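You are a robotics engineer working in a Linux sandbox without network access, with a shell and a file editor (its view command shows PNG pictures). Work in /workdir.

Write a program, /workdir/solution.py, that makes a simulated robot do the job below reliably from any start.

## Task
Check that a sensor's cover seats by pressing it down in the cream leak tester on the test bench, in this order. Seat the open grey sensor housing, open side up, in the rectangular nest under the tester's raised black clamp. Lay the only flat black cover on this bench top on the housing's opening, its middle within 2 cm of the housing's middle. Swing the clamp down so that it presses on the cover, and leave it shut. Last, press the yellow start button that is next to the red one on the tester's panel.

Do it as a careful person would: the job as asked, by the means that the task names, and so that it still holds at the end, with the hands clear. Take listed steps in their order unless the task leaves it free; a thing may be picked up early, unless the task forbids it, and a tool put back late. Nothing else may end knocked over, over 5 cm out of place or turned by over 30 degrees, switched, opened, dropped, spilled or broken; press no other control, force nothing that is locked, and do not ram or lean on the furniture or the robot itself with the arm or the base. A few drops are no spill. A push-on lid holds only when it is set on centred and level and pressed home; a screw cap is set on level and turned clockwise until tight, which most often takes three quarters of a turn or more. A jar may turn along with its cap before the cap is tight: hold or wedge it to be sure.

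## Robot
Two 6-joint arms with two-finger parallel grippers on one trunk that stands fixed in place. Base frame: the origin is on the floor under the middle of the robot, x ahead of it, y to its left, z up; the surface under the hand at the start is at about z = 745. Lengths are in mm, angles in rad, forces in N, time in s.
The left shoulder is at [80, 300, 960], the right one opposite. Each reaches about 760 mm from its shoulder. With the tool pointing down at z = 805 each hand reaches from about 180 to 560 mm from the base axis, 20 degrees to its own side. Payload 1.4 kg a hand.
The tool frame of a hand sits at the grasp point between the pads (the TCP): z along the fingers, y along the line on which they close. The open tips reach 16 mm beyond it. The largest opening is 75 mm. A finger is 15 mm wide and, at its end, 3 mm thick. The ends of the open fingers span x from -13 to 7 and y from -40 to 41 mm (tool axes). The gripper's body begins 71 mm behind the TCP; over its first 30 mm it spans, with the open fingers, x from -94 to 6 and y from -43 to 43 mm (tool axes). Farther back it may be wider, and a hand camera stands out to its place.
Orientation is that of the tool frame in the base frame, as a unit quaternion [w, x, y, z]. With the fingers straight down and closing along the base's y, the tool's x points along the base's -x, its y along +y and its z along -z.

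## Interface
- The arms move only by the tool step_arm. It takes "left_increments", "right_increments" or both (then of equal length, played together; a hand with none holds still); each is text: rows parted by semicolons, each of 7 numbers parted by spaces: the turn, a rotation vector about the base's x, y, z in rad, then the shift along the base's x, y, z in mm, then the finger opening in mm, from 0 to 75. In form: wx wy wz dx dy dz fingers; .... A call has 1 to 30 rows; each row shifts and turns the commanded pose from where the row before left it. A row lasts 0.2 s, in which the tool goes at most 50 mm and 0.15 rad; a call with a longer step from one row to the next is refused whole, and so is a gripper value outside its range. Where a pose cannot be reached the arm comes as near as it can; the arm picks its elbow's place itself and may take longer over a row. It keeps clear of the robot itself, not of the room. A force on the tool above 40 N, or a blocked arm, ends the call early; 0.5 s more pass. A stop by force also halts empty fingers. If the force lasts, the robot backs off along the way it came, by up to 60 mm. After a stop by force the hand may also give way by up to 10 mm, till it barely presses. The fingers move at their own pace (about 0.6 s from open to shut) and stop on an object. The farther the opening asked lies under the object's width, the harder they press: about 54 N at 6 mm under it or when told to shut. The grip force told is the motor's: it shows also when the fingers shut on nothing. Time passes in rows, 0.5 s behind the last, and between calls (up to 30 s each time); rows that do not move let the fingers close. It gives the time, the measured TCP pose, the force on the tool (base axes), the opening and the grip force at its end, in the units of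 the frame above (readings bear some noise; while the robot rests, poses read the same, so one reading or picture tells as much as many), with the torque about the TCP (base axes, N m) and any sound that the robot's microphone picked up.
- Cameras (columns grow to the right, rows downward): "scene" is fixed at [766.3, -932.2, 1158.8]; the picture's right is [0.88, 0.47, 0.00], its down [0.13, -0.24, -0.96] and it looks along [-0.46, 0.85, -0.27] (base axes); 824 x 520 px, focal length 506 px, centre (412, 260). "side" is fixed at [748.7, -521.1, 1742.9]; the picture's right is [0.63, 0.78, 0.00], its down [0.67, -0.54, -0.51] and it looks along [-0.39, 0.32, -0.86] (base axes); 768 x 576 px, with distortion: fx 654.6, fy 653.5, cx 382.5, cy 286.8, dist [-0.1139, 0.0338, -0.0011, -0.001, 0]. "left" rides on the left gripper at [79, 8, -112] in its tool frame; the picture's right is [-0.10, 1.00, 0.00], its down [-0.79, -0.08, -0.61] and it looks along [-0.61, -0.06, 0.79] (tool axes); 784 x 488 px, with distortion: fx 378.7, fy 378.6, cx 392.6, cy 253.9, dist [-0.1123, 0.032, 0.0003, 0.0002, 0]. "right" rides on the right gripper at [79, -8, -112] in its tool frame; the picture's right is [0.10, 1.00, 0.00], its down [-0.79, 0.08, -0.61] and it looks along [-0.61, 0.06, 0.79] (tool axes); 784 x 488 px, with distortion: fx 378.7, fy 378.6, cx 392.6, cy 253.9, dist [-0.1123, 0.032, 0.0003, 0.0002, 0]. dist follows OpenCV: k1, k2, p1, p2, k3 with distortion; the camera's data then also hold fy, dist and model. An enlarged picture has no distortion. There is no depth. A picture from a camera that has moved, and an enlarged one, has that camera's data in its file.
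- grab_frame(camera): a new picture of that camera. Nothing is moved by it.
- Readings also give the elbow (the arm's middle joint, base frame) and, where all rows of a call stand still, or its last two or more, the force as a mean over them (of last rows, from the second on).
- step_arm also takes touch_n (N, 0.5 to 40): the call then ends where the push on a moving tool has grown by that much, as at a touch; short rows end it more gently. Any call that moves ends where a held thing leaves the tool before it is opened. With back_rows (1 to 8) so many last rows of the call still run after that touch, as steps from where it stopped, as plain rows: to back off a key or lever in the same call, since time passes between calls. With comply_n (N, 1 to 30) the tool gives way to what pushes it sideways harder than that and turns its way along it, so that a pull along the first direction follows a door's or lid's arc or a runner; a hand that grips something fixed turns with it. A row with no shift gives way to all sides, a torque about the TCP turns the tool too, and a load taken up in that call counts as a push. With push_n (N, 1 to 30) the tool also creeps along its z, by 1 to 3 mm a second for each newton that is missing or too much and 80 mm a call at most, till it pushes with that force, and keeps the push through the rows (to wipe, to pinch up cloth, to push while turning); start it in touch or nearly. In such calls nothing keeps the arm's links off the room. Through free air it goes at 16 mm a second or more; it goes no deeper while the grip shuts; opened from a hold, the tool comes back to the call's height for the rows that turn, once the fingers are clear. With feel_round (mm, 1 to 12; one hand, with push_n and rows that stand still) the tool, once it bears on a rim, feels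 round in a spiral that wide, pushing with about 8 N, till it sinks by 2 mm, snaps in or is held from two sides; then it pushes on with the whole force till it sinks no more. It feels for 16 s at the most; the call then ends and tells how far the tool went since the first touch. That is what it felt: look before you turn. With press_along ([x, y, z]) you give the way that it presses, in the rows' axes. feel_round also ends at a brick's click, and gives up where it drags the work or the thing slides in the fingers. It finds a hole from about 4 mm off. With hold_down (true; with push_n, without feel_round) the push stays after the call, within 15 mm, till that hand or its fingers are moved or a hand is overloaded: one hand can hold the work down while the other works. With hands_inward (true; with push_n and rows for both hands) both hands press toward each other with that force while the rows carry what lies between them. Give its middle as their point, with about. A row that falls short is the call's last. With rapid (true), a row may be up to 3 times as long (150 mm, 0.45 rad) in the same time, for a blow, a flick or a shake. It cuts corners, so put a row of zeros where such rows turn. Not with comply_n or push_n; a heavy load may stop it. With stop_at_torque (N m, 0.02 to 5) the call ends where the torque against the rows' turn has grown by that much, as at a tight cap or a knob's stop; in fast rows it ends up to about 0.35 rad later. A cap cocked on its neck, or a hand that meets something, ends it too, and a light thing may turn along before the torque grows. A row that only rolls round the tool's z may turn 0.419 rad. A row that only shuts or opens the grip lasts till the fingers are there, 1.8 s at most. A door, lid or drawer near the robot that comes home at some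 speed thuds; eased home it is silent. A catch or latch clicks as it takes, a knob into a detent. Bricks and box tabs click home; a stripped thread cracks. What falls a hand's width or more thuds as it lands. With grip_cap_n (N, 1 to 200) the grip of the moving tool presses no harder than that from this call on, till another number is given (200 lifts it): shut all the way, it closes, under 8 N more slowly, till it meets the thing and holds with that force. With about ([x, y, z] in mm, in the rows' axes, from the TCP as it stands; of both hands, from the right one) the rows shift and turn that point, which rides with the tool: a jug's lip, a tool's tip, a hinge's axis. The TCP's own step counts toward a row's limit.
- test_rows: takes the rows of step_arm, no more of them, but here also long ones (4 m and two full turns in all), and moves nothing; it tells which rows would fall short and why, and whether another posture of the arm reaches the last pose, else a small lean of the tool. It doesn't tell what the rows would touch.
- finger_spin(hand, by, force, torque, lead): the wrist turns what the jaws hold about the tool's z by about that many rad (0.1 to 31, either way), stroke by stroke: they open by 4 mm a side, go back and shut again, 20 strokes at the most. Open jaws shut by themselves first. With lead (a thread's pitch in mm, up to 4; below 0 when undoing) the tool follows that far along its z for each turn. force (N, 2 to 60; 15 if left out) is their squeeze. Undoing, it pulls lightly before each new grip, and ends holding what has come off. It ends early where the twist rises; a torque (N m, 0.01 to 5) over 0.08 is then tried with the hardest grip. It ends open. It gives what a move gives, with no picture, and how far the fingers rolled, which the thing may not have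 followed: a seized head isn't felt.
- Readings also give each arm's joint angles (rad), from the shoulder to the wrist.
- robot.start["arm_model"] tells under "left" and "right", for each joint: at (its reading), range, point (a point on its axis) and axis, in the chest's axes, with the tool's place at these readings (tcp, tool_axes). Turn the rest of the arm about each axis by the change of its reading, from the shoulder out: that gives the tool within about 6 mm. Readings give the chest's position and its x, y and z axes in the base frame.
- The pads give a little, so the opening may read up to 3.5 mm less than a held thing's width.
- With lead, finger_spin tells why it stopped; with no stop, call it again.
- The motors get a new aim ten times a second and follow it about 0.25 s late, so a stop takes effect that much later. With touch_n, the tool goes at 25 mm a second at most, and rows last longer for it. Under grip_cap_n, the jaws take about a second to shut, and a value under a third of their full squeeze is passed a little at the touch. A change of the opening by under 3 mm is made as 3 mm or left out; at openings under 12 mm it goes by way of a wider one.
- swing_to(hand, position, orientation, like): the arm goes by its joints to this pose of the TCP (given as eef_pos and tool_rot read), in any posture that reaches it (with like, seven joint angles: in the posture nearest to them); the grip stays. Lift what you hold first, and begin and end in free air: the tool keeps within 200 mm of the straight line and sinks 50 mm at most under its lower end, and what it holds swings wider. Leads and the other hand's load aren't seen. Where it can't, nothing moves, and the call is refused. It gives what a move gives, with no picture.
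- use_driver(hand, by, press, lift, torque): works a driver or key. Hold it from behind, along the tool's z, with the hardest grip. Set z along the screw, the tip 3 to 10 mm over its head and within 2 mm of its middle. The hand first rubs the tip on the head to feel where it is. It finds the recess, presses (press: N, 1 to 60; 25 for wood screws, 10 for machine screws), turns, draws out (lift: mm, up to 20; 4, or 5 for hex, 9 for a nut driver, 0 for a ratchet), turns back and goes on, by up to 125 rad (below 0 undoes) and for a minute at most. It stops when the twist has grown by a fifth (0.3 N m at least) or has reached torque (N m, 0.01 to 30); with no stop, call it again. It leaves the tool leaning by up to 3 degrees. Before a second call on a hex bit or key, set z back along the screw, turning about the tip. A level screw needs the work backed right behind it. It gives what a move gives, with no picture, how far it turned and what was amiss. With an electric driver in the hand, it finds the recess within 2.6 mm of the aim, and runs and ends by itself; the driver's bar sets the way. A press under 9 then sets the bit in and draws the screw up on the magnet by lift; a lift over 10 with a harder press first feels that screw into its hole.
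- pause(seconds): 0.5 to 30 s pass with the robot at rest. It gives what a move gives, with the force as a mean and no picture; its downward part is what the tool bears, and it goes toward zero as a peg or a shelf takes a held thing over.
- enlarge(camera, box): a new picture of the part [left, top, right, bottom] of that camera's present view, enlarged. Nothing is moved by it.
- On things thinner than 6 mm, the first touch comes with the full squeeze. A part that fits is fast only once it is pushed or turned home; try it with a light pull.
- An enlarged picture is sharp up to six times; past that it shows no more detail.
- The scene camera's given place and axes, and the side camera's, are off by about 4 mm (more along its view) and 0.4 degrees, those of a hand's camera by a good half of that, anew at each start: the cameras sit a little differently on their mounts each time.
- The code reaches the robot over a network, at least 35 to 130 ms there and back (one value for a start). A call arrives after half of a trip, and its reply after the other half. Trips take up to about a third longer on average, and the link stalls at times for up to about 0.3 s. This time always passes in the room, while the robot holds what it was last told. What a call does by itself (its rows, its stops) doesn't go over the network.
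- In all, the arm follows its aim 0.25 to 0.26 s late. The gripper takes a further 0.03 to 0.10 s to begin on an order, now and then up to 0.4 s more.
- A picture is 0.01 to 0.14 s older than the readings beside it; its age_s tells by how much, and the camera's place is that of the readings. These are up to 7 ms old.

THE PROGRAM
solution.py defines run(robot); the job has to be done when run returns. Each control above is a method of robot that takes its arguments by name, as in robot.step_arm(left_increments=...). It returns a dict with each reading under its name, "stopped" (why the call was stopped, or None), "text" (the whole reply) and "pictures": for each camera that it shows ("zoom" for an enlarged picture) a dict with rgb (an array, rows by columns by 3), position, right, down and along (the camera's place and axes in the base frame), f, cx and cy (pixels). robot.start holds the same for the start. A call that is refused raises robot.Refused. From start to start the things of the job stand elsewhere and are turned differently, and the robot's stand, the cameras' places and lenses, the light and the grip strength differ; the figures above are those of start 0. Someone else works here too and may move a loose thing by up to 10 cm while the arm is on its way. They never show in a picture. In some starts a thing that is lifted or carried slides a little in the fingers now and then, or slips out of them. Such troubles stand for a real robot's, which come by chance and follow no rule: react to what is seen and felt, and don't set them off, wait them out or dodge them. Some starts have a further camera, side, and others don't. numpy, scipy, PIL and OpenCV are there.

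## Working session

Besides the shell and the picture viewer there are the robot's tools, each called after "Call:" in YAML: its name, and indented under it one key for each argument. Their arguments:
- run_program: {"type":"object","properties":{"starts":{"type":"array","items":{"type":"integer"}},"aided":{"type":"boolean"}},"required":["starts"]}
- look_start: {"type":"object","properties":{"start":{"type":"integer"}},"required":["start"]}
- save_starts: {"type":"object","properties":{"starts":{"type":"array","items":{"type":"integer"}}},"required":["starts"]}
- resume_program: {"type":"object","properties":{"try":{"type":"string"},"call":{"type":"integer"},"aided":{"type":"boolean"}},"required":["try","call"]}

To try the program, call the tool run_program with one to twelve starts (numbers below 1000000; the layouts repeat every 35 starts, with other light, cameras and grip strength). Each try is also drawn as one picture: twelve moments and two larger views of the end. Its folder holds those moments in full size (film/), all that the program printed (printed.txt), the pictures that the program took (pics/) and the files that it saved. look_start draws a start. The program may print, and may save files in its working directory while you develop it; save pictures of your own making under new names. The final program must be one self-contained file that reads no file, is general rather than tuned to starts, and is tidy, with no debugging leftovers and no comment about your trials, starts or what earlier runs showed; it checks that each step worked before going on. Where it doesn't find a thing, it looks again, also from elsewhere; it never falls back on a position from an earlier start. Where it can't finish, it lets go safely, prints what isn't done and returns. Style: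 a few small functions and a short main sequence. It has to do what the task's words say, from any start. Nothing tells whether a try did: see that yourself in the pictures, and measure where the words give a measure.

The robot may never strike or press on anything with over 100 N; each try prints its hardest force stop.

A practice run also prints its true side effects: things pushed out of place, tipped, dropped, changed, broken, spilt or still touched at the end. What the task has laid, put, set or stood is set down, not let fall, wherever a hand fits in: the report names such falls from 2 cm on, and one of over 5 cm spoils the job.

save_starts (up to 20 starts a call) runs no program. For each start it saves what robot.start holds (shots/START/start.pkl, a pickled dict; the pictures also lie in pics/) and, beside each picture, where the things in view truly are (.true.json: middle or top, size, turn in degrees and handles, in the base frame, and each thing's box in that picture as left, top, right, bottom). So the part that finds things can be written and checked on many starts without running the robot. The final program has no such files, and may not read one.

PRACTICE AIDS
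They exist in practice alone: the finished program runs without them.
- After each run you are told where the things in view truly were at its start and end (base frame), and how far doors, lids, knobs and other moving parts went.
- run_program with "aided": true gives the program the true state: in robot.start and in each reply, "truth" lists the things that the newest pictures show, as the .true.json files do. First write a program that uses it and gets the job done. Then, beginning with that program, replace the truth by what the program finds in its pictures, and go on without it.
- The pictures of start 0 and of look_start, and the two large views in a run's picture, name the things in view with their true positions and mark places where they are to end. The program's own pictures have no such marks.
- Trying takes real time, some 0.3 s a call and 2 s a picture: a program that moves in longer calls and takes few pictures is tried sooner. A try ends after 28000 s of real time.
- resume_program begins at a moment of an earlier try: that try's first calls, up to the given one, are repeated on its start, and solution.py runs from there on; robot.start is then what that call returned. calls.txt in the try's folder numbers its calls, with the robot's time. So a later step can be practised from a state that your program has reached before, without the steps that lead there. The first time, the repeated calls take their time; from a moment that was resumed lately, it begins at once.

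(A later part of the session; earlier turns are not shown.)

Call:
run_program:
  starts: [182,184,185,186,188,191,192,193,194,195,196,197]

```text
start 182: the program ran to its end; ended at 271 s after 160 calls; force stops 0; side effects: none; picture: runs/032_start182/film.png
truly, at the start (base frame, mm): sensor housing middle [477.0, 90.0, 756.0], turned -38.0 degrees; leak tester nest top [540.0, -150.0, 775.0], turned -90.0 degrees; cover middle [413.0, -415.0, 746.0], turned 52.0 degrees; leak tester clamp middle [613.0, -150.0, 900.0], turned to 85.0 degrees (shut 0.0, open 85.0); leak tester start button middle [723.0, -185.0, 995.0], slid to -0.0 (shut 0.0, open 5.0); pin press power switch middle [458.0, 315.0, 787.0], turned to 0.0 degrees (shut 0.0, open 90.0); pin press right start button middle [515.0, 300.0, 822.0], slid to -0.0 (shut 0.0, open 5.0); pin press ram middle [594.0, 395.0, 989.0], slid to -0.0 (shut 0.0, open 68.0); pin press left start button middle [515.0, 520.0, 822.0], slid to -0.0 (shut 0.0, open 5.0); capacitor middle [636.0, 212.0, 909.0], turned -89.0 degrees; capacitor middle [636.0, 168.0, 909.0], turned -88.0 degrees; connector pin row middle [628.0, 191.0, 774.0], slid to 0.0 (shut 0.0, open 6.0); connector middle [628.0, 191.0, 759.0], turned -88.0 degrees; capacitor middle [682.0, 212.0, 909.0], turned -88.0 degrees; connector pin row middle [684.0, 190.0, 774.0], slid to 0.0 (shut 0.0, open 6.0); connector middle [684.0, 190.0, 759.0], turned -88.0 degrees
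truly, at the end (base frame, mm): sensor housing middle [540.0, -150.0, 786.0], turned -90.0 degrees; leak tester nest top [540.0, -150.0, 775.0], turned -90.0 degrees; cover middle [537.0, -150.0, 798.0], turned -90.0 degrees; leak tester clamp middle [551.0, -150.0, 821.0], turned to 0.5 degrees (shut 0.0, open 85.0); leak tester start button middle [723.0, -185.0, 995.0], slid to -0.0 (shut 0.0, open 5.0); leak tester power switch middle [718.0, -345.0, 990.0], turned to 90.0 degrees (shut 0.0, open 90.0); heat sink middle [645.0, 59.0, 900.0], turned -88.0 degrees; parts bin middle [705.0, 59.0, 936.0], turned -90.0 degrees; heat sink middle [704.0, 58.0, 900.0], turned -90.0 degrees; heat sink middle [764.0, 59.0, 900.0], turned -91.0 degrees; scanner dock power switch middle [530.0, 702.0, 797.0], turned to 0.0 degrees (shut 0.0, open 90.0); relay middle [634.0, 35.0, 765.0], turned -91.0 degrees; spare scanner middle [589.0, 657.0, 867.0], turned -90.0 degrees; pin press ram middle [594.0, 395.0, 989.0], slid to -0.0 (shut 0.0, open 68.0); parts bin middle [683.0, 59.0, 795.0], turned -90.0 degrees; relay middle [634.0, 82.0, 765.0], turned -92.0 degrees
truly, parts that move: leak tester clamp turns from 0 (shut) to 85 (open) degrees: 85 at the start, 0.5 to 85 on the way, 0.5 at the end; leak tester start button slides from 0 (shut) to 5 (open) mm: -0 at the start, -0 to 5 on the way, -0 at the end; pin press power switch turns from 0 (shut) to 90 (open) degrees: 0 at the start, 0 to 0 on the way, 0 at the end; pin press right start button slides from 0 (shut) to 5 (open) mm: -0 at the start, -0 to -0 on the way, -0 at the end; pin press ram slides from 0 (shut) to 68 (open) mm: -0 at the start, -0 to -0 on the way, -0 at the end; pin press left start button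 slides from 0 (shut) to 5 (open) mm: -0 at the start, -0 to -0 on the way, -0 at the end; connector pin row slides from 0 (shut) to 6 (open) mm: 0 at the start, 0 to 0 on the way, 0 at the end; scanner dock power switch turns from 0 (shut) to 90 (open) degrees: 0 at the start, 0 to 0 on the way, 0 at the end

start 184: the program ran to its end; ended at 286 s after 164 calls; force stops 0; side effects: none; picture: runs/032_start184/film.png
truly, at the start (base frame, mm): sensor housing middle [446.0, 63.0, 756.0], turned -119.0 degrees; leak tester nest top [540.0, -150.0, 775.0], turned -90.0 degrees; cover middle [465.0, -334.0, 746.0], turned 165.0 degrees; leak tester clamp middle [613.0, -150.0, 900.0], turned to 85.0 degrees (shut 0.0, open 85.0); leak tester start button middle [723.0, -185.0, 995.0], slid to -0.0 (shut 0.0, open 5.0); pin press power switch middle [458.0, 315.0, 787.0], turned to 0.0 degrees (shut 0.0, open 90.0); pin press right start button middle [515.0, 300.0, 822.0], slid to -0.0 (shut 0.0, open 5.0); pin press ram middle [594.0, 395.0, 989.0], slid to -0.0 (shut 0.0, open 68.0); pin press left start button middle [515.0, 520.0, 822.0], slid to -0.0 (shut 0.0, open 5.0); capacitor middle [636.0, 168.0, 909.0], turned -88.0 degrees; connector pin row middle [632.0, 191.0, 774.0], slid to 0.0 (shut 0.0, open 6.0); connector middle [632.0, 191.0, 759.0], turned -88.0 degrees; connector pin row middle [688.0, 190.0, 774.0], slid to 0.0 (shut 0.0, open 6.0); connector middle [688.0, 190.0, 759.0], turned -88.0 degrees; parts bin middle [687.0, 191.0, 795.0], turned -90.0 degrees; parts bin middle [705.0, 191.0, 936.0], turned -90.0 degrees
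truly, at the end (base frame, mm): sensor housing middle [536.0, -150.0, 786.0], turned -90.0 degrees; leak tester nest top [540.0, -150.0, 775.0], turned -90.0 degrees; cover middle [533.0, -153.0, 798.0], turned 90.0 degrees; leak tester clamp middle [551.0, -150.0, 821.0], turned to 0.5 degrees (shut 0.0, open 85.0); leak tester start button middle [723.0, -185.0, 995.0], slid to -0.0 (shut 0.0, open 5.0); leak tester power switch middle [718.0, -345.0, 990.0], turned to 90.0 degrees (shut 0.0, open 90.0); pin press left start button middle [515.0, 520.0, 822.0], slid to -0.0 (shut 0.0, open 5.0); heat sink middle [646.0, 60.0, 900.0], turned -88.0 degrees; parts bin middle [706.0, 59.0, 936.0], turned -90.0 degrees; heat sink middle [705.0, 58.0, 900.0], turned -91.0 degrees; pin press power switch middle [458.0, 315.0, 787.0], turned to 0.0 degrees (shut 0.0, open 90.0); scanner dock power switch middle [530.0, 702.0, 797.0], turned to 0.0 degrees (shut 0.0, open 90.0); heat sink middle [766.0, 59.0, 900.0], turned -92.0 degrees; spare scanner middle [589.0, 657.0, 867.0], turned -90.0 degrees; pin press ram middle [594.0, 395.0, 989.0], slid to -0.0 (shut 0.0, open 68.0); pin press right start button middle [515.0, 300.0, 822.0], slid to -0.0 (shut 0.0, open 5.0)
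truly, parts that move: leak tester clamp turns from 0 (shut) to 85 (open) degrees: 85 at the start, 0.5 to 85 on the way, 0.5 at the end; leak tester start button slides from 0 (shut) to 5 (open) mm: -0 at the start, -0 to 5 on the way, -0 at the end; pin press power switch turns from 0 (shut) to 90 (open) degrees: 0 at the start, 0 to 0 on the way, 0 at the end; pin press right start button slides from 0 (shut) to 5 (open) mm: -0 at the start, -0 to -0 on the way, -0 at the end; pin press ram slides from 0 (shut) to 68 (open) mm: -0 at the start, -0 to -0 on the way, -0 at the end; pin press left start button slides from 0 (shut) to 5 (open) mm: -0 at the start, -0 to -0 on the way, -0 at the end; connector pin row slides from 0 (shut) to 6 (open) mm: 0 at the start, 0 to 0 on the way, 0 at the end; scanner dock power switch turns from 0 (shut) to 90 (open) degrees: 0 at the start, 0 to 0 on the way, 0 at the end

start 185: the program ran to its end; ended at 178 s after 105 calls; force stops 0; side effects: none; picture: runs/032_start185/film.png
truly, at the start (base frame, mm): sensor housing middle [323.0, 42.0, 756.0], turned -43.0 degrees; leak tester nest top [490.0, -150.0, 775.0], turned -90.0 degrees; cover middle [342.0, -381.0, 746.0], turned -167.0 degrees; leak tester clamp middle [563.0, -150.0, 900.0], turned to 85.0 degrees (shut 0.0, open 85.0); leak tester start button middle [673.0, -185.0, 995.0], slid to -0.0 (shut 0.0, open 5.0); pin press power switch middle [408.0, 315.0, 787.0], turned to 0.0 degrees (shut 0.0, open 90.0); pin press right start button middle [465.0, 300.0, 822.0], slid to -0.0 (shut 0.0, open 5.0); pin press ram middle [544.0, 395.0, 989.0], slid to -0.0 (shut 0.0, open 68.0); pin press left start button middle [465.0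, 520.0, 822.0], slid to -0.0 (shut 0.0, open 5.0); leak tester power switch middle [668.0, -345.0, 990.0], turned to 90.0 degrees (shut 0.0, open 90.0); capacitor middle [586.0, 212.0, 909.0], turned -89.0 degrees; connector pin row middle [560.0, 191.0, 774.0], slid to 0.0 (shut 0.0, open 6.0); connector middle [560.0, 191.0, 759.0], turned -88.0 degrees; capacitor middle [586.0, 168.0, 909.0], turned -88.0 degrees; capacitor middle [632.0, 212.0, 909.0], turned -88.0 degrees; connector pin row middle [616.0, 190.0, 774.0], slid to 0.0 (shut 0.0, open 6.0)
truly, at the end (base frame, mm): sensor housing middle [491.0, -149.0, 786.0], turned 90.0 degrees; leak tester nest top [490.0, -150.0, 775.0], turned -90.0 degrees; cover middle [489.0, -150.0, 798.0], turned -90.0 degrees; leak tester clamp middle [501.0, -150.0, 821.0], turned to 0.5 degrees (shut 0.0, open 85.0); leak tester start button middle [673.0, -185.0, 995.0], slid to -0.0 (shut 0.0, open 5.0); leak tester power switch middle [668.0, -345.0, 990.0], turned to 90.0 degrees (shut 0.0, open 90.0); pin press left start button middle [465.0, 520.0, 822.0], slid to -0.0 (shut 0.0, open 5.0); heat sink middle [595.0, 59.0, 900.0], turned -88.0 degrees; pin press power switch middle [408.0, 315.0, 787.0], turned to 0.0 degrees (shut 0.0, open 90.0); parts bin middle [655.0, 59.0, 936.0], turned -90.0 degrees; heat sink middle [654.0, 58.0, 900.0], turned -90.0 degrees; pin press right start button middle [465.0, 300.0, 822.0], slid to -0.0 (shut 0.0, open 5.0); heat sink middle [714.0, 59.0, 900.0], turned -91.0 degrees; relay middle [566.0, 35.0, 765.0], turned -91.0 degrees; pin press ram middle [544.0, 395.0, 989.0], slid to -0.0 (shut 0.0, open 68.0); parts bin middle [615.0, 59.0, 795.0], turned -90.0 degrees
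truly, parts that move: leak tester clamp turns from 0 (shut) to 85 (open) degrees: 85 at the start, 0.5 to 85 on the way, 0.5 at the end; leak tester start button slides from 0 (shut) to 5 (open) mm: -0 at the start, -0 to 5 on the way, -0 at the end; pin press power switch turns from 0 (shut) to 90 (open) degrees: 0 at the start, 0 to 0 on the way, 0 at the end; pin press right start button slides from 0 (shut) to 5 (open) mm: -0 at the start, -0 to -0 on the way, -0 at the end; pin press ram slides from 0 (shut) to 68 (open) mm: -0 at the start, -0 to -0 on the way, -0 at the end; pin press left start button slides from 0 (shut) to 5 (open) mm: -0 at the start, -0 to -0 on the way, -0 at the end; leak tester power switch turns from 0 (shut) to 90 (open) degrees: 90 at the start, 90 to 90 on the way, 90 at the end; connector pin row slides from 0 (shut) to 6 (open) mm: 0 at the start, 0 to 0 on the way, 0 at the end

start 186: the program ran to its end; ended at 199 s after 112 calls; force stops 0; side effects: none; picture: runs/032_start186/film.png
truly, at the start (base frame, mm): sensor housing middle [402.0, 132.0, 756.0], turned 173.0 degrees; leak tester nest top [490.0, -200.0, 775.0], turned -90.0 degrees; cover middle [343.0, -523.0, 746.0], turned 68.0 degrees; leak tester clamp middle [563.0, -200.0, 900.0], turned to 85.0 degrees (shut 0.0, open 85.0); leak tester start button middle [673.0, -235.0, 995.0], slid to -0.0 (shut 0.0, open 5.0); pin press power switch middle [408.0, 265.0, 787.0], turned to 0.0 degrees (shut 0.0, open 90.0); pin press right start button middle [465.0, 250.0, 822.0], slid to -0.0 (shut 0.0, open 5.0); pin press left start button middle [465.0, 470.0, 822.0], slid to -0.0 (shut 0.0, open 5.0); pin press ram middle [544.0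, 345.0, 989.0], slid to -0.0 (shut 0.0, open 68.0); leak tester power switch middle [668.0, -395.0, 990.0], turned to 90.0 degrees (shut 0.0, open 90.0); connector pin row middle [540.0, 141.0, 774.0], slid to 0.0 (shut 0.0, open 6.0); connector middle [540.0, 141.0, 759.0], turned -88.0 degrees; capacitor middle [586.0, 162.0, 909.0], turned -89.0 degrees; capacitor middle [586.0, 118.0, 909.0], turned -88.0 degrees; relay middle [546.0, -15.0, 765.0], turned -91.0 degrees; connector pin row middle [596.0, 140.0, 774.0], slid to 0.0 (shut 0.0, open 6.0)
truly, at the end (base frame, mm): sensor housing middle [488.0, -201.0, 786.0], turned -90.0 degrees; leak tester nest top [490.0, -200.0, 775.0], turned -90.0 degrees; cover middle [486.0, -199.0, 798.0], turned -90.0 degrees; leak tester clamp middle [501.0, -200.0, 821.0], turned to 0.5 degrees (shut 0.0, open 85.0); leak tester start button middle [673.0, -235.0, 995.0], slid to -0.0 (shut 0.0, open 5.0); leak tester power switch middle [668.0, -395.0, 990.0], turned to 90.0 degrees (shut 0.0, open 90.0); pin press left start button middle [465.0, 470.0, 822.0], slid to -0.0 (shut 0.0, open 5.0); heat sink middle [596.0, 8.0, 900.0], turned -87.0 degrees; parts bin middle [656.0, 8.0, 936.0], turned -89.0 degrees; heat sink middle [655.0, 7.0, 900.0], turned -90.0 degrees; pin press power switch middle [408.0, 265.0, 787.0], turned to 0.0 degrees (shut 0.0, open 90.0); heat sink middle [715.0, 9.0, 900.0], turned -91.0 degrees; relay middle [546.0, -15.0, 765.0], turned -91.0 degrees; scanner dock power switch middle [480.0, 652.0, 797.0], turned to 0.0 degrees (shut 0.0, open 90.0); parts bin middle [595.0, 9.0, 795.0], turned -90.0 degrees; pin press right start button middle [465.0, 250.0, 822.0], slid to -0.0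 (shut 0.0, open 5.0)
truly, parts that move: leak tester clamp turns from 0 (shut) to 85 (open) degrees: 85 at the start, 0.5 to 85 on the way, 0.5 at the end; leak tester start button slides from 0 (shut) to 5 (open) mm: -0 at the start, -0 to 5 on the way, -0 at the end; pin press power switch turns from 0 (shut) to 90 (open) degrees: 0 at the start, 0 to 0 on the way, 0 at the end; pin press right start button slides from 0 (shut) to 5 (open) mm: -0 at the start, -0 to -0 on the way, -0 at the end; pin press left start button slides from 0 (shut) to 5 (open) mm: -0 at the start, -0 to -0 on the way, -0 at the end; pin press ram slides from 0 (shut) to 68 (open) mm: -0 at the start, -0 to -0 on the way, -0 at the end; leak tester power switch turns from 0 (shut) to 90 (open) degrees: 90 at the start, 90 to 90 on the way, 90 at the end; connector pin row slides from 0 (shut) to 6 (open) mm: 0 at the start, 0 to 0 on the way, 0 at the end

start 188: the program ran to its end; ended at 209 s after 109 calls; force stops 0; side effects: none; picture: runs/032_start188/film.png
truly, at the start (base frame, mm): sensor housing middle [441.0, 100.0, 756.0], turned -18.0 degrees; leak tester nest top [540.0, -100.0, 775.0], turned -90.0 degrees; cover middle [462.0, -314.0, 746.0], turned -157.0 degrees; leak tester clamp middle [613.0, -100.0, 900.0], turned to 85.0 degrees (shut 0.0, open 85.0); leak tester start button middle [723.0, -135.0, 995.0], slid to -0.0 (shut 0.0, open 5.0); pin press power switch middle [458.0, 365.0, 787.0], turned to 0.0 degrees (shut 0.0, open 90.0); pin press right start button middle [515.0, 350.0, 822.0], slid to -0.0 (shut 0.0, open 5.0); connector pin row middle [583.0, 241.0, 774.0], slid to 0.0 (shut 0.0, open 6.0); connector middle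 [583.0, 241.0, 759.0], turned -88.0 degrees; capacitor middle [636.0, 262.0, 909.0], turned -89.0 degrees; pin press ram middle [594.0, 445.0, 989.0], slid to -0.0 (shut 0.0, open 68.0); connector pin row middle [639.0, 240.0, 774.0], slid to 0.0 (shut 0.0, open 6.0); parts bin middle [638.0, 241.0, 795.0], turned -90.0 degrees; connector middle [639.0, 240.0, 759.0], turned -88.0 degrees; relay middle [589.0, 132.0, 765.0], turned -92.0 degrees; capacitor middle [682.0, 262.0, 909.0], turned -88.0 degrees
truly, at the end (base frame, mm): sensor housing middle [541.0, -101.0, 786.0], turned 89.0 degrees; leak tester nest top [540.0, -100.0, 775.0], turned -90.0 degrees; cover middle [541.0, -102.0, 798.0], turned 89.0 degrees; leak tester clamp middle [551.0, -100.0, 821.0], turned to 0.5 degrees (shut 0.0, open 85.0); leak tester start button middle [723.0, -135.0, 995.0], slid to -0.0 (shut 0.0, open 5.0); leak tester power switch middle [718.0, -295.0, 990.0], turned to 90.0 degrees (shut 0.0, open 90.0); pin press left start button middle [515.0, 570.0, 822.0], slid to -0.0 (shut 0.0, open 5.0); pin press power switch middle [458.0, 365.0, 787.0], turned to 0.0 degrees (shut 0.0, open 90.0); heat sink middle [645.0, 109.0, 900.0], turned -88.0 degrees; parts bin middle [705.0, 109.0, 936.0], turned -90.0 degrees; pin press right start button middle [515.0, 350.0, 822.0], slid to -0.0 (shut 0.0, open 5.0); pin press ram middle [594.0, 445.0, 989.0], slid to -0.0 (shut 0.0, open 68.0); parts bin middle [638.0, 109.0, 795.0], turned -90.0 degrees; spare scanner middle [589.0, 707.0, 867.0], turned -90.0 degrees; scanner dock power switch middle [530.0, 752.0, 797.0], turned to 0.0 degrees (shut 0.0, open 90.0); relay middle [589.0, 132.0, 765.0], turned -92.0 degrees
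truly, parts that move: leak tester clamp turns from 0 (shut) to 85 (open) degrees: 85 at the start, 0.5 to 85 on the way, 0.5 at the end; leak tester start button slides from 0 (shut) to 5 (open) mm: -0 at the start, -0 to 5 on the way, -0 at the end; pin press power switch turns from 0 (shut) to 90 (open) degrees: 0 at the start, 0 to 0 on the way, 0 at the end; pin press right start button slides from 0 (shut) to 5 (open) mm: -0 at the start, -0 to -0 on the way, -0 at the end; connector pin row slides from 0 (shut) to 6 (open) mm: 0 at the start, 0 to 0 on the way, 0 at the end; pin press ram slides from 0 (shut) to 68 (open) mm: -0 at the start, -0 to -0 on the way, -0 at the end; pin press left start button slides from 0 (shut) to 5 (open) mm: -0 at the start, -0 to -0 on the way, -0 at the end; scanner dock power switch turns from 0 (shut) to 90 (open) degrees: 0 at the start, 0 to 0 on the way, 0 at the end

start 191: the program ran to its end; ended at 211 s after 116 calls; force stops 0; side effects: none; picture: runs/032_start191/film.png
truly, at the start (base frame, mm): sensor housing middle [393.0, 142.0, 756.0], turned -7.0 degrees; leak tester nest top [540.0, -150.0, 775.0], turned -90.0 degrees; cover middle [365.0, -345.0, 746.0], turned 7.0 degrees; leak tester clamp middle [613.0, -150.0, 900.0], turned to 85.0 degrees (shut 0.0, open 85.0); leak tester start button middle [723.0, -185.0, 995.0], slid to -0.0 (shut 0.0, open 5.0); pin press power switch middle [458.0, 315.0, 787.0], turned to 0.0 degrees (shut 0.0, open 90.0); pin press right start button middle [515.0, 300.0, 822.0], slid to -0.0 (shut 0.0, open 5.0); pin press ram middle [594.0, 395.0, 989.0], slid to -0.0 (shut 0.0, open 68.0); pin press left start button middle [515.0,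 520.0, 822.0], slid to -0.0 (shut 0.0, open 5.0); capacitor middle [636.0, 212.0, 909.0], turned -89.0 degrees; connector pin row middle [618.0, 191.0, 774.0], slid to 0.0 (shut 0.0, open 6.0); capacitor middle [636.0, 168.0, 909.0], turned -88.0 degrees; connector middle [618.0, 191.0, 759.0], turned -88.0 degrees; capacitor middle [682.0, 212.0, 909.0], turned -88.0 degrees; connector pin row middle [674.0, 190.0, 774.0], slid to 0.0 (shut 0.0, open 6.0); parts bin middle [673.0, 191.0, 795.0], turned -90.0 degrees
truly, at the end (base frame, mm): sensor housing middle [536.0, -150.0, 786.0], turned 90.0 degrees; leak tester nest top [540.0, -150.0, 775.0], turned -90.0 degrees; cover middle [532.0, -149.0, 798.0], turned -90.0 degrees; leak tester clamp middle [551.0, -150.0, 821.0], turned to 0.5 degrees (shut 0.0, open 85.0); leak tester start button middle [723.0, -185.0, 995.0], slid to -0.0 (shut 0.0, open 5.0); leak tester power switch middle [718.0, -345.0, 990.0], turned to 90.0 degrees (shut 0.0, open 90.0); pin press left start button middle [515.0, 520.0, 822.0], slid to -0.0 (shut 0.0, open 5.0); heat sink middle [645.0, 59.0, 900.0], turned -88.0 degrees; parts bin middle [705.0, 59.0, 936.0], turned -90.0 degrees; heat sink middle [704.0, 58.0, 900.0], turned -90.0 degrees; pin press power switch middle [458.0, 315.0, 787.0], turned to 0.0 degrees (shut 0.0, open 90.0); scanner dock power switch middle [530.0, 702.0, 797.0], turned to 0.0 degrees (shut 0.0, open 90.0); heat sink middle [764.0, 59.0, 900.0], turned -91.0 degrees; spare scanner middle [589.0, 657.0, 867.0], turned -90.0 degrees; pin press ram middle [594.0, 395.0, 989.0], slid to -0.0 (shut 0.0, open 68.0); pin press right start button middle [515.0, 300.0, 822.0], slid to -0.0 (shut 0.0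, open 5.0)
truly, parts that move: leak tester clamp turns from 0 (shut) to 85 (open) degrees: 85 at the start, 0.5 to 85 on the way, 0.5 at the end; leak tester start button slides from 0 (shut) to 5 (open) mm: -0 at the start, -0 to 5 on the way, -0 at the end; pin press power switch turns from 0 (shut) to 90 (open) degrees: 0 at the start, 0 to 0 on the way, 0 at the end; pin press right start button slides from 0 (shut) to 5 (open) mm: -0 at the start, -0 to -0 on the way, -0 at the end; pin press ram slides from 0 (shut) to 68 (open) mm: -0 at the start, -0 to -0 on the way, -0 at the end; pin press left start button slides from 0 (shut) to 5 (open) mm: -0 at the start, -0 to -0 on the way, -0 at the end; connector pin row slides from 0 (shut) to 6 (open) mm: 0 at the start, 0 to 0 on the way, 0 at the end; scanner dock power switch turns from 0 (shut) to 90 (open) degrees: 0 at the start, 0 to 0 on the way, 0 at the end

start 192: the program ran to its end; ended at 178 s after 107 calls; force stops 0; side effects: none; picture: runs/032_start192/film.png
truly, at the start (base frame, mm): sensor housing middle [420.0, 8.0, 756.0], turned -166.0 degrees; leak tester nest top [540.0, -150.0, 775.0], turned -90.0 degrees; cover middle [398.0, -382.0, 746.0], turned -49.0 degrees; leak tester clamp middle [613.0, -150.0, 900.0], turned to 85.0 degrees (shut 0.0, open 85.0); leak tester start button middle [723.0, -185.0, 995.0], slid to -0.0 (shut 0.0, open 5.0); pin press power switch middle [458.0, 315.0, 787.0], turned to 0.0 degrees (shut 0.0, open 90.0); pin press right start button middle [515.0, 300.0, 822.0], slid to -0.0 (shut 0.0, open 5.0); pin press ram middle [594.0, 395.0, 989.0], slid to -0.0 (shut 0.0, open 68.0); connector pin row middle [596.0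, 191.0, 774.0], slid to 0.0 (shut 0.0, open 6.0); capacitor middle [636.0, 212.0, 909.0], turned -89.0 degrees; pin press left start button middle [515.0, 520.0, 822.0], slid to -0.0 (shut 0.0, open 5.0); connector middle [596.0, 191.0, 759.0], turned -88.0 degrees; capacitor middle [636.0, 168.0, 909.0], turned -88.0 degrees; capacitor middle [682.0, 212.0, 909.0], turned -88.0 degrees; connector pin row middle [652.0, 190.0, 774.0], slid to 0.0 (shut 0.0, open 6.0); parts bin middle [651.0, 191.0, 795.0], turned -90.0 degrees
truly, at the end (base frame, mm): sensor housing middle [539.0, -151.0, 786.0], turned 90.0 degrees; leak tester nest top [540.0, -150.0, 775.0], turned -90.0 degrees; cover middle [536.0, -150.0, 798.0], turned -90.0 degrees; leak tester clamp middle [551.0, -150.0, 821.0], turned to 0.5 degrees (shut 0.0, open 85.0); leak tester start button middle [723.0, -185.0, 995.0], slid to -0.0 (shut 0.0, open 5.0); leak tester power switch middle [718.0, -345.0, 990.0], turned to 90.0 degrees (shut 0.0, open 90.0); pin press left start button middle [515.0, 520.0, 822.0], slid to -0.0 (shut 0.0, open 5.0); heat sink middle [645.0, 59.0, 900.0], turned -88.0 degrees; parts bin middle [705.0, 59.0, 936.0], turned -90.0 degrees; heat sink middle [704.0, 58.0, 900.0], turned -90.0 degrees; pin press power switch middle [458.0, 315.0, 787.0], turned to 0.0 degrees (shut 0.0, open 90.0); scanner dock power switch middle [530.0, 702.0, 797.0], turned to 0.0 degrees (shut 0.0, open 90.0); heat sink middle [764.0, 59.0, 900.0], turned -91.0 degrees; spare scanner middle [589.0, 657.0, 867.0], turned -90.0 degrees; relay middle [602.0, 35.0, 765.0], turned -91.0 degrees; pin press ram middle [594.0, 395.0, 989.0], slid to -0.0 (shut 0.0, open 68.0)
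truly, parts that move: leak tester clamp turns from 0 (shut) to 85 (open) degrees: 85 at the start, 0.5 to 85 on the way, 0.5 at the end; leak tester start button slides from 0 (shut) to 5 (open) mm: -0 at the start, -0 to 5 on the way, -0 at the end; pin press power switch turns from 0 (shut) to 90 (open) degrees: 0 at the start, 0 to 0 on the way, 0 at the end; pin press right start button slides from 0 (shut) to 5 (open) mm: -0 at the start, -0 to -0 on the way, -0 at the end; pin press ram slides from 0 (shut) to 68 (open) mm: -0 at the start, -0 to -0 on the way, -0 at the end; connector pin row slides from 0 (shut) to 6 (open) mm: 0 at the start, 0 to 0 on the way, 0 at the end; pin press left start button slides from 0 (shut) to 5 (open) mm: -0 at the start, -0 to -0 on the way, -0 at the end; scanner dock power switch turns from 0 (shut) to 90 (open) degrees: 0 at the start, 0 to 0 on the way, 0 at the end

start 193: the program ran to its end; ended at 245 s after 142 calls; force stops 0; side effects: none; picture: runs/032_start193/film.png
truly, at the start (base frame, mm): sensor housing middle [398.0, 130.0, 756.0], turned -150.0 degrees; leak tester nest top [490.0, -150.0, 775.0], turned -90.0 degrees; cover middle [396.0, -394.0, 746.0], turned 59.0 degrees; leak tester clamp middle [563.0, -150.0, 900.0], turned to 85.0 degrees (shut 0.0, open 85.0); leak tester start button middle [673.0, -185.0, 995.0], slid to -0.0 (shut 0.0, open 5.0); pin press power switch middle [408.0, 315.0, 787.0], turned to 0.0 degrees (shut 0.0, open 90.0); pin press right start button middle [465.0, 300.0, 822.0], slid to -0.0 (shut 0.0, open 5.0); pin press ram middle [544.0, 395.0, 989.0], slid to -0.0 (shut 0.0, open 68.0); connector pin row middle [536.0, 191.0,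 774.0], slid to 0.0 (shut 0.0, open 6.0); pin press left start button middle [465.0, 520.0, 822.0], slid to -0.0 (shut 0.0, open 5.0); connector middle [536.0, 191.0, 759.0], turned -88.0 degrees; leak tester power switch middle [668.0, -345.0, 990.0], turned to 90.0 degrees (shut 0.0, open 90.0); capacitor middle [586.0, 212.0, 909.0], turned -89.0 degrees; capacitor middle [586.0, 168.0, 909.0], turned -88.0 degrees; connector pin row middle [592.0, 190.0, 774.0], slid to 0.0 (shut 0.0, open 6.0); connector middle [592.0, 190.0, 759.0], turned -88.0 degrees
truly, at the end (base frame, mm): sensor housing middle [488.0, -150.0, 786.0], turned 90.0 degrees; leak tester nest top [490.0, -150.0, 775.0], turned -90.0 degrees; cover middle [486.0, -150.0, 798.0], turned 90.0 degrees; leak tester clamp middle [501.0, -150.0, 821.0], turned to 0.5 degrees (shut 0.0, open 85.0); leak tester start button middle [673.0, -185.0, 995.0], slid to -0.0 (shut 0.0, open 5.0); leak tester power switch middle [668.0, -345.0, 990.0], turned to 90.0 degrees (shut 0.0, open 90.0); pin press left start button middle [465.0, 520.0, 822.0], slid to -0.0 (shut 0.0, open 5.0); heat sink middle [595.0, 59.0, 900.0], turned -88.0 degrees; pin press power switch middle [408.0, 315.0, 787.0], turned to 0.0 degrees (shut 0.0, open 90.0); parts bin middle [655.0, 59.0, 936.0], turned -90.0 degrees; heat sink middle [654.0, 58.0, 900.0], turned -90.0 degrees; pin press right start button middle [465.0, 300.0, 822.0], slid to -0.0 (shut 0.0, open 5.0); heat sink middle [714.0, 59.0, 900.0], turned -91.0 degrees; relay middle [542.0, 35.0, 765.0], turned -91.0 degrees; pin press ram middle [544.0, 395.0, 989.0], slid to -0.0 (shut 0.0, open 68.0); parts bin middle [591.0, 59.0, 795.0], turned -90.0 degrees
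truly, parts that move: leak tester clamp turns from 0 (shut) to 85 (open) degrees: 85 at the start, 0.5 to 85 on the way, 0.5 at the end; leak tester start button slides from 0 (shut) to 5 (open) mm: -0 at the start, -0 to 5 on the way, -0 at the end; pin press power switch turns from 0 (shut) to 90 (open) degrees: 0 at the start, 0 to 0 on the way, 0 at the end; pin press right start button slides from 0 (shut) to 5 (open) mm: -0 at the start, -0 to -0 on the way, -0 at the end; pin press ram slides from 0 (shut) to 68 (open) mm: -0 at the start, -0 to -0 on the way, -0 at the end; connector pin row slides from 0 (shut) to 6 (open) mm: 0 at the start, 0 to 0 on the way, 0 at the end; pin press left start button slides from 0 (shut) to 5 (open) mm: -0 at the start, -0 to -0 on the way, -0 at the end; leak tester power switch turns from 0 (shut) to 90 (open) degrees: 90 at the start, 90 to 90 on the way, 90 at the end

start 194: the program ran to its end; ended at 306 s after 166 calls; force stops 0; side effects: none; picture: runs/032_start194/film.png
truly, at the start (base frame, mm): sensor housing middle [423.0, 170.0, 756.0], turned -27.0 degrees; leak tester nest top [540.0, -100.0, 775.0], turned -90.0 degrees; cover middle [493.0, -396.0, 746.0], turned -97.0 degrees; leak tester clamp middle [613.0, -100.0, 900.0], turned to 85.0 degrees (shut 0.0, open 85.0); leak tester start button middle [723.0, -135.0, 995.0], slid to -0.0 (shut 0.0, open 5.0); pin press power switch middle [458.0, 365.0, 787.0], turned to 0.0 degrees (shut 0.0, open 90.0); pin press right start button middle [515.0, 350.0, 822.0], slid to -0.0 (shut 0.0, open 5.0); capacitor middle [636.0, 262.0, 909.0], turned -89.0 degrees; capacitor middle [636.0, 218.0, 909.0], turned -88.0 degrees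; connector pin row middle [627.0, 241.0, 774.0], slid to 0.0 (shut 0.0, open 6.0); pin press ram middle [594.0, 445.0, 989.0], slid to -0.0 (shut 0.0, open 68.0); connector middle [627.0, 241.0, 759.0], turned -88.0 degrees; capacitor middle [682.0, 262.0, 909.0], turned -88.0 degrees; pin press left start button middle [515.0, 570.0, 822.0], slid to -0.0 (shut 0.0, open 5.0); heat sink middle [645.0, 109.0, 900.0], turned -88.0 degrees; connector pin row middle [683.0, 240.0, 774.0], slid to 0.0 (shut 0.0, open 6.0)
truly, at the end (base frame, mm): sensor housing middle [541.0, -100.0, 786.0], turned 90.0 degrees; leak tester nest top [540.0, -100.0, 775.0], turned -90.0 degrees; cover middle [539.0, -97.0, 798.0], turned 90.0 degrees; leak tester clamp middle [551.0, -100.0, 821.0], turned to 0.5 degrees (shut 0.0, open 85.0); leak tester start button middle [723.0, -135.0, 995.0], slid to -0.0 (shut 0.0, open 5.0); leak tester power switch middle [718.0, -295.0, 990.0], turned to 90.0 degrees (shut 0.0, open 90.0); pin press left start button middle [515.0, 570.0, 822.0], slid to -0.0 (shut 0.0, open 5.0); pin press power switch middle [458.0, 365.0, 787.0], turned to 0.0 degrees (shut 0.0, open 90.0); heat sink middle [645.0, 109.0, 900.0], turned -88.0 degrees; parts bin middle [705.0, 109.0, 936.0], turned -90.0 degrees; heat sink middle [704.0, 108.0, 900.0], turned -90.0 degrees; pin press right start button middle [515.0, 350.0, 822.0], slid to -0.0 (shut 0.0, open 5.0); pin press ram middle [594.0, 445.0, 989.0], slid to -0.0 (shut 0.0, open 68.0); heat sink middle [764.0, 109.0, 900.0], turned -91.0 degrees; relay middle [633.0, 85.0, 765.0], turned -91.0 degrees; parts bin middle [682.0, 109.0, 795.0], turned -90.0 degrees
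truly, parts that move: leak tester clamp turns from 0 (shut) to 85 (open) degrees: 85 at the start, 0.5 to 85 on the way, 0.5 at the end; leak tester start button slides from 0 (shut) to 5 (open) mm: -0 at the start, -0 to 5 on the way, -0 at the end; pin press power switch turns from 0 (shut) to 90 (open) degrees: 0 at the start, 0 to 0 on the way, 0 at the end; pin press right start button slides from 0 (shut) to 5 (open) mm: -0 at the start, -0 to -0 on the way, -0 at the end; connector pin row slides from 0 (shut) to 6 (open) mm: 0 at the start, 0 to 0 on the way, 0 at the end; pin press ram slides from 0 (shut) to 68 (open) mm: -0 at the start, -0 to -0 on the way, -0 at the end; pin press left start button slides from 0 (shut) to 5 (open) mm: -0 at the start, -0 to -0 on the way, -0 at the end; scanner dock power switch turns from 0 (shut) to 90 (open) degrees: 0 at the start, 0 to 0 on the way, 0 at the end

start 195: the program ran to its end; ended at 205 s after 117 calls; force stops 0; side effects: none; picture: runs/032_start195/film.png
truly, at the start (base frame, mm): sensor housing middle [415.0, -13.0, 756.0], turned -38.0 degrees; leak tester nest top [490.0, -200.0, 775.0], turned -90.0 degrees; cover middle [422.0, -385.0, 746.0], turned -130.0 degrees; leak tester clamp middle [563.0, -200.0, 900.0], turned to 85.0 degrees (shut 0.0, open 85.0); leak tester start button middle [673.0, -235.0, 995.0], slid to -0.0 (shut 0.0, open 5.0); pin press power switch middle [408.0, 265.0, 787.0], turned to 0.0 degrees (shut 0.0, open 90.0); pin press right start button middle [465.0, 250.0, 822.0], slid to -0.0 (shut 0.0, open 5.0); pin press left start button middle [465.0, 470.0, 822.0], slid to -0.0 (shut 0.0, open 5.0); pin press ram middle [544.0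, 345.0, 989.0], slid to -0.0 (shut 0.0, open 68.0); leak tester power switch middle [668.0, -395.0, 990.0], turned to 90.0 degrees (shut 0.0, open 90.0); connector pin row middle [546.0, 141.0, 774.0], slid to 0.0 (shut 0.0, open 6.0); capacitor middle [586.0, 162.0, 909.0], turned -89.0 degrees; connector middle [546.0, 141.0, 759.0], turned -88.0 degrees; capacitor middle [586.0, 118.0, 909.0], turned -88.0 degrees; relay middle [552.0, -15.0, 765.0], turned -91.0 degrees; connector pin row middle [602.0, 140.0, 774.0], slid to 0.0 (shut 0.0, open 6.0)
truly, at the end (base frame, mm): sensor housing middle [486.0, -200.0, 786.0], turned 90.0 degrees; leak tester nest top [490.0, -200.0, 775.0], turned -90.0 degrees; cover middle [486.0, -201.0, 798.0], turned 89.0 degrees; leak tester clamp middle [501.0, -200.0, 821.0], turned to 0.5 degrees (shut 0.0, open 85.0); leak tester start button middle [673.0, -235.0, 995.0], slid to -0.0 (shut 0.0, open 5.0); leak tester power switch middle [668.0, -395.0, 990.0], turned to 90.0 degrees (shut 0.0, open 90.0); pin press left start button middle [465.0, 470.0, 822.0], slid to -0.0 (shut 0.0, open 5.0); heat sink middle [595.0, 9.0, 900.0], turned -88.0 degrees; parts bin middle [655.0, 9.0, 936.0], turned -90.0 degrees; heat sink middle [654.0, 8.0, 900.0], turned -90.0 degrees; pin press power switch middle [408.0, 265.0, 787.0], turned to 0.0 degrees (shut 0.0, open 90.0); heat sink middle [714.0, 9.0, 900.0], turned -91.0 degrees; relay middle [552.0, -15.0, 765.0], turned -91.0 degrees; scanner dock power switch middle [480.0, 652.0, 797.0], turned to 0.0 degrees (shut 0.0, open 90.0); parts bin middle [601.0, 9.0, 795.0], turned -90.0 degrees; spare scanner middle [539.0, 607.0, 867.0], turned -90.0 degrees
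truly, parts that move: leak tester clamp turns from 0 (shut) to 85 (open) degrees: 85 at the start, 0.5 to 85 on the way, 0.5 at the end; leak tester start button slides from 0 (shut) to 5 (open) mm: -0 at the start, -0 to 5 on the way, -0 at the end; pin press power switch turns from 0 (shut) to 90 (open) degrees: 0 at the start, 0 to 0 on the way, 0 at the end; pin press right start button slides from 0 (shut) to 5 (open) mm: -0 at the start, -0 to -0 on the way, -0 at the end; pin press left start button slides from 0 (shut) to 5 (open) mm: -0 at the start, -0 to -0 on the way, -0 at the end; pin press ram slides from 0 (shut) to 68 (open) mm: -0 at the start, -0 to -0 on the way, -0 at the end; leak tester power switch turns from 0 (shut) to 90 (open) degrees: 90 at the start, 90 to 90 on the way, 90 at the end; connector pin row slides from 0 (shut) to 6 (open) mm: 0 at the start, 0 to 0 on the way, 0 at the end

start 196: the program ran to its end; ended at 280 s after 150 calls; force stops 0; side effects: none; picture: runs/032_start196/film.png
truly, at the start (base frame, mm): sensor housing middle [478.0, 118.0, 756.0], turned 125.0 degrees; leak tester nest top [540.0, -100.0, 775.0], turned -90.0 degrees; cover middle [370.0, -380.0, 746.0], turned -124.0 degrees; leak tester clamp middle [613.0, -100.0, 900.0], turned to 85.0 degrees (shut 0.0, open 85.0); leak tester start button middle [723.0, -135.0, 995.0], slid to -0.0 (shut 0.0, open 5.0); pin press power switch middle [458.0, 365.0, 787.0], turned to 0.0 degrees (shut 0.0, open 90.0); pin press right start button middle [515.0, 350.0, 822.0], slid to -0.0 (shut 0.0, open 5.0); connector pin row middle [596.0, 241.0, 774.0], slid to 0.0 (shut 0.0, open 6.0); connector middle [596.0, 241.0, 759.0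], turned -88.0 degrees; capacitor middle [636.0, 262.0, 909.0], turned -89.0 degrees; capacitor middle [636.0, 218.0, 909.0], turned -88.0 degrees; pin press ram middle [594.0, 445.0, 989.0], slid to -0.0 (shut 0.0, open 68.0); connector pin row middle [652.0, 240.0, 774.0], slid to 0.0 (shut 0.0, open 6.0); parts bin middle [651.0, 241.0, 795.0], turned -90.0 degrees; connector middle [652.0, 240.0, 759.0], turned -88.0 degrees; relay middle [602.0, 132.0, 765.0], turned -92.0 degrees
truly, at the end (base frame, mm): sensor housing middle [541.0, -101.0, 786.0], turned -90.0 degrees; leak tester nest top [540.0, -100.0, 775.0], turned -90.0 degrees; cover middle [540.0, -101.0, 798.0], turned 90.0 degrees; leak tester clamp middle [551.0, -100.0, 821.0], turned to 0.5 degrees (shut 0.0, open 85.0); leak tester start button middle [723.0, -135.0, 995.0], slid to -0.0 (shut 0.0, open 5.0); leak tester power switch middle [718.0, -295.0, 990.0], turned to 90.0 degrees (shut 0.0, open 90.0); pin press left start button middle [515.0, 570.0, 822.0], slid to -0.0 (shut 0.0, open 5.0); heat sink middle [645.0, 109.0, 900.0], turned -88.0 degrees; pin press power switch middle [458.0, 365.0, 787.0], turned to 0.0 degrees (shut 0.0, open 90.0); parts bin middle [705.0, 109.0, 936.0], turned -90.0 degrees; pin press right start button middle [515.0, 350.0, 822.0], slid to -0.0 (shut 0.0, open 5.0); pin press ram middle [594.0, 445.0, 989.0], slid to -0.0 (shut 0.0, open 68.0); parts bin middle [651.0, 109.0, 795.0], turned -90.0 degrees; spare scanner middle [589.0, 707.0, 867.0], turned -90.0 degrees; relay middle [602.0, 132.0, 765.0], turned -92.0 degrees; capacitor middle [636.0, 218.0, 909.0], turned -88.0 degrees
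truly, parts that move: leak tester clamp turns from 0 (shut) to 85 (open) degrees: 85 at the start, 0.5 to 85 on the way, 0.5 at the end; leak tester start button slides from 0 (shut) to 5 (open) mm: -0 at the start, -0 to 5 on the way, -0 at the end; pin press power switch turns from 0 (shut) to 90 (open) degrees: 0 at the start, 0 to 0 on the way, 0 at the end; pin press right start button slides from 0 (shut) to 5 (open) mm: -0 at the start, -0 to -0 on the way, -0 at the end; connector pin row slides from 0 (shut) to 6 (open) mm: 0 at the start, 0 to 0 on the way, 0 at the end; pin press ram slides from 0 (shut) to 68 (open) mm: -0 at the start, -0 to -0 on the way, -0 at the end; pin press left start button slides from 0 (shut) to 5 (open) mm: -0 at the start, -0 to -0 on the way, -0 at the end; scanner dock power switch turns from 0 (shut) to 90 (open) degrees: 0 at the start, 0 to 0 on the way, 0 at the end

start 197: the program ran to its end; ended at 266 s after 149 calls; force stops 0; side effects: none; picture: runs/032_start197/film.png
truly, at the start (base frame, mm): sensor housing middle [407.0, 86.0, 756.0], turned -152.0 degrees; leak tester nest top [490.0, -150.0, 775.0], turned -90.0 degrees; cover middle [407.0, -427.0, 746.0], turned -39.0 degrees; leak tester clamp middle [563.0, -150.0, 900.0], turned to 85.0 degrees (shut 0.0, open 85.0); leak tester start button middle [673.0, -185.0, 995.0], slid to -0.0 (shut 0.0, open 5.0); pin press power switch middle [408.0, 315.0, 787.0], turned to 0.0 degrees (shut 0.0, open 90.0); pin press right start button middle [465.0, 300.0, 822.0], slid to -0.0 (shut 0.0, open 5.0); pin press ram middle [544.0, 395.0, 989.0], slid to -0.0 (shut 0.0, open 68.0); pin press left start button middle [465.0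, 520.0, 822.0], slid to -0.0 (shut 0.0, open 5.0); connector pin row middle [552.0, 191.0, 774.0], slid to 0.0 (shut 0.0, open 6.0); leak tester power switch middle [668.0, -345.0, 990.0], turned to 90.0 degrees (shut 0.0, open 90.0); capacitor middle [586.0, 212.0, 909.0], turned -89.0 degrees; connector middle [552.0, 191.0, 759.0], turned -88.0 degrees; capacitor middle [586.0, 168.0, 909.0], turned -88.0 degrees; capacitor middle [632.0, 212.0, 909.0], turned -88.0 degrees; connector pin row middle [608.0, 190.0, 774.0], slid to 0.0 (shut 0.0, open 6.0)
truly, at the end (base frame, mm): sensor housing middle [486.0, -151.0, 786.0], turned 90.0 degrees; leak tester nest top [490.0, -150.0, 775.0], turned -90.0 degrees; cover middle [484.0, -152.0, 798.0], turned 89.0 degrees; leak tester clamp middle [501.0, -150.0, 821.0], turned to 0.5 degrees (shut 0.0, open 85.0); leak tester start button middle [673.0, -185.0, 995.0], slid to -0.0 (shut 0.0, open 5.0); leak tester power switch middle [668.0, -345.0, 990.0], turned to 90.0 degrees (shut 0.0, open 90.0); pin press left start button middle [465.0, 520.0, 822.0], slid to -0.0 (shut 0.0, open 5.0); heat sink middle [595.0, 59.0, 900.0], turned -88.0 degrees; pin press power switch middle [408.0, 315.0, 787.0], turned to 0.0 degrees (shut 0.0, open 90.0); parts bin middle [655.0, 59.0, 936.0], turned -90.0 degrees; heat sink middle [654.0, 58.0, 900.0], turned -90.0 degrees; pin press right start button middle [465.0, 300.0, 822.0], slid to -0.0 (shut 0.0, open 5.0); heat sink middle [714.0, 59.0, 900.0], turned -91.0 degrees; relay middle [558.0, 35.0, 765.0], turned -91.0 degrees; pin press ram middle [544.0, 395.0, 989.0], slid to -0.0 (shut 0.0, open 68.0); parts bin middle [607.0, 59.0, 795.0], turned -90.0 degrees
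truly, parts that move: leak tester clamp turns from 0 (shut) to 85 (open) degrees: 85 at the start, 0.5 to 85 on the way, 0.5 at the end; leak tester start button slides from 0 (shut) to 5 (open) mm: -0 at the start, -0 to 5 on the way, -0 at the end; pin press power switch turns from 0 (shut) to 90 (open) degrees: 0 at the start, 0 to 0 on the way, 0 at the end; pin press right start button slides from 0 (shut) to 5 (open) mm: -0 at the start, -0 to -0 on the way, -0 at the end; pin press ram slides from 0 (shut) to 68 (open) mm: -0 at the start, -0 to -0 on the way, -0 at the end; pin press left start button slides from 0 (shut) to 5 (open) mm: -0 at the start, -0 to -0 on the way, -0 at the end; connector pin row slides from 0 (shut) to 6 (open) mm: 0 at the start, 0 to 0 on the way, 0 at the end; leak tester power switch turns from 0 (shut) to 90 (open) degrees: 90 at the start, 90 to 90 on the way, 90 at the end
```

```bash
cd /workdir && ls runs/032_start184/film runs/032_start186/film | tr '\n' ' '; python3 - <<'E'
import cv2,numpy as np,glob
ims=[]
for s,n in ((184,18),(186,6)):
  fs=[f for f in sorted(glob.glob(f'/workdir/runs/032_start{s}/pics/*.png')) if '000_' not in f][:n]
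  for f in fs:
    im=cv2.resize(cv2.imread(f),(256,160)); cv2.putText(im,f'{s} '+f.split('/')[-1][:-4],(4,16),0,0.5,(0,255,255),2); ims.append(im)
while len(ims)%6: ims.append(ims[0]*0)
cv2.imwrite('/workdir/dev/m1.png',np.vstack([np.hstack(ims[i:i+6]) for i in range(0,len(ims),6)]))
E
```

```text
runs/032_start184/film: 00_0s.png 01_32s.png 02_58s.png 03_73s.png 04_89s.png 05_107s.png 06_129s.png 07_154s.png 08_191s.png 09_213s.png 10_254s.png 11_286s.png  runs/032_start186/film: 00_0s.png 01_22s.png 02_39s.png 03_53s.png 04_72s.png 05_85s.png 06_102s.png 07_118s.png 08_139s.png 09_160s.png 10_189s.png 11_199s.png 
```

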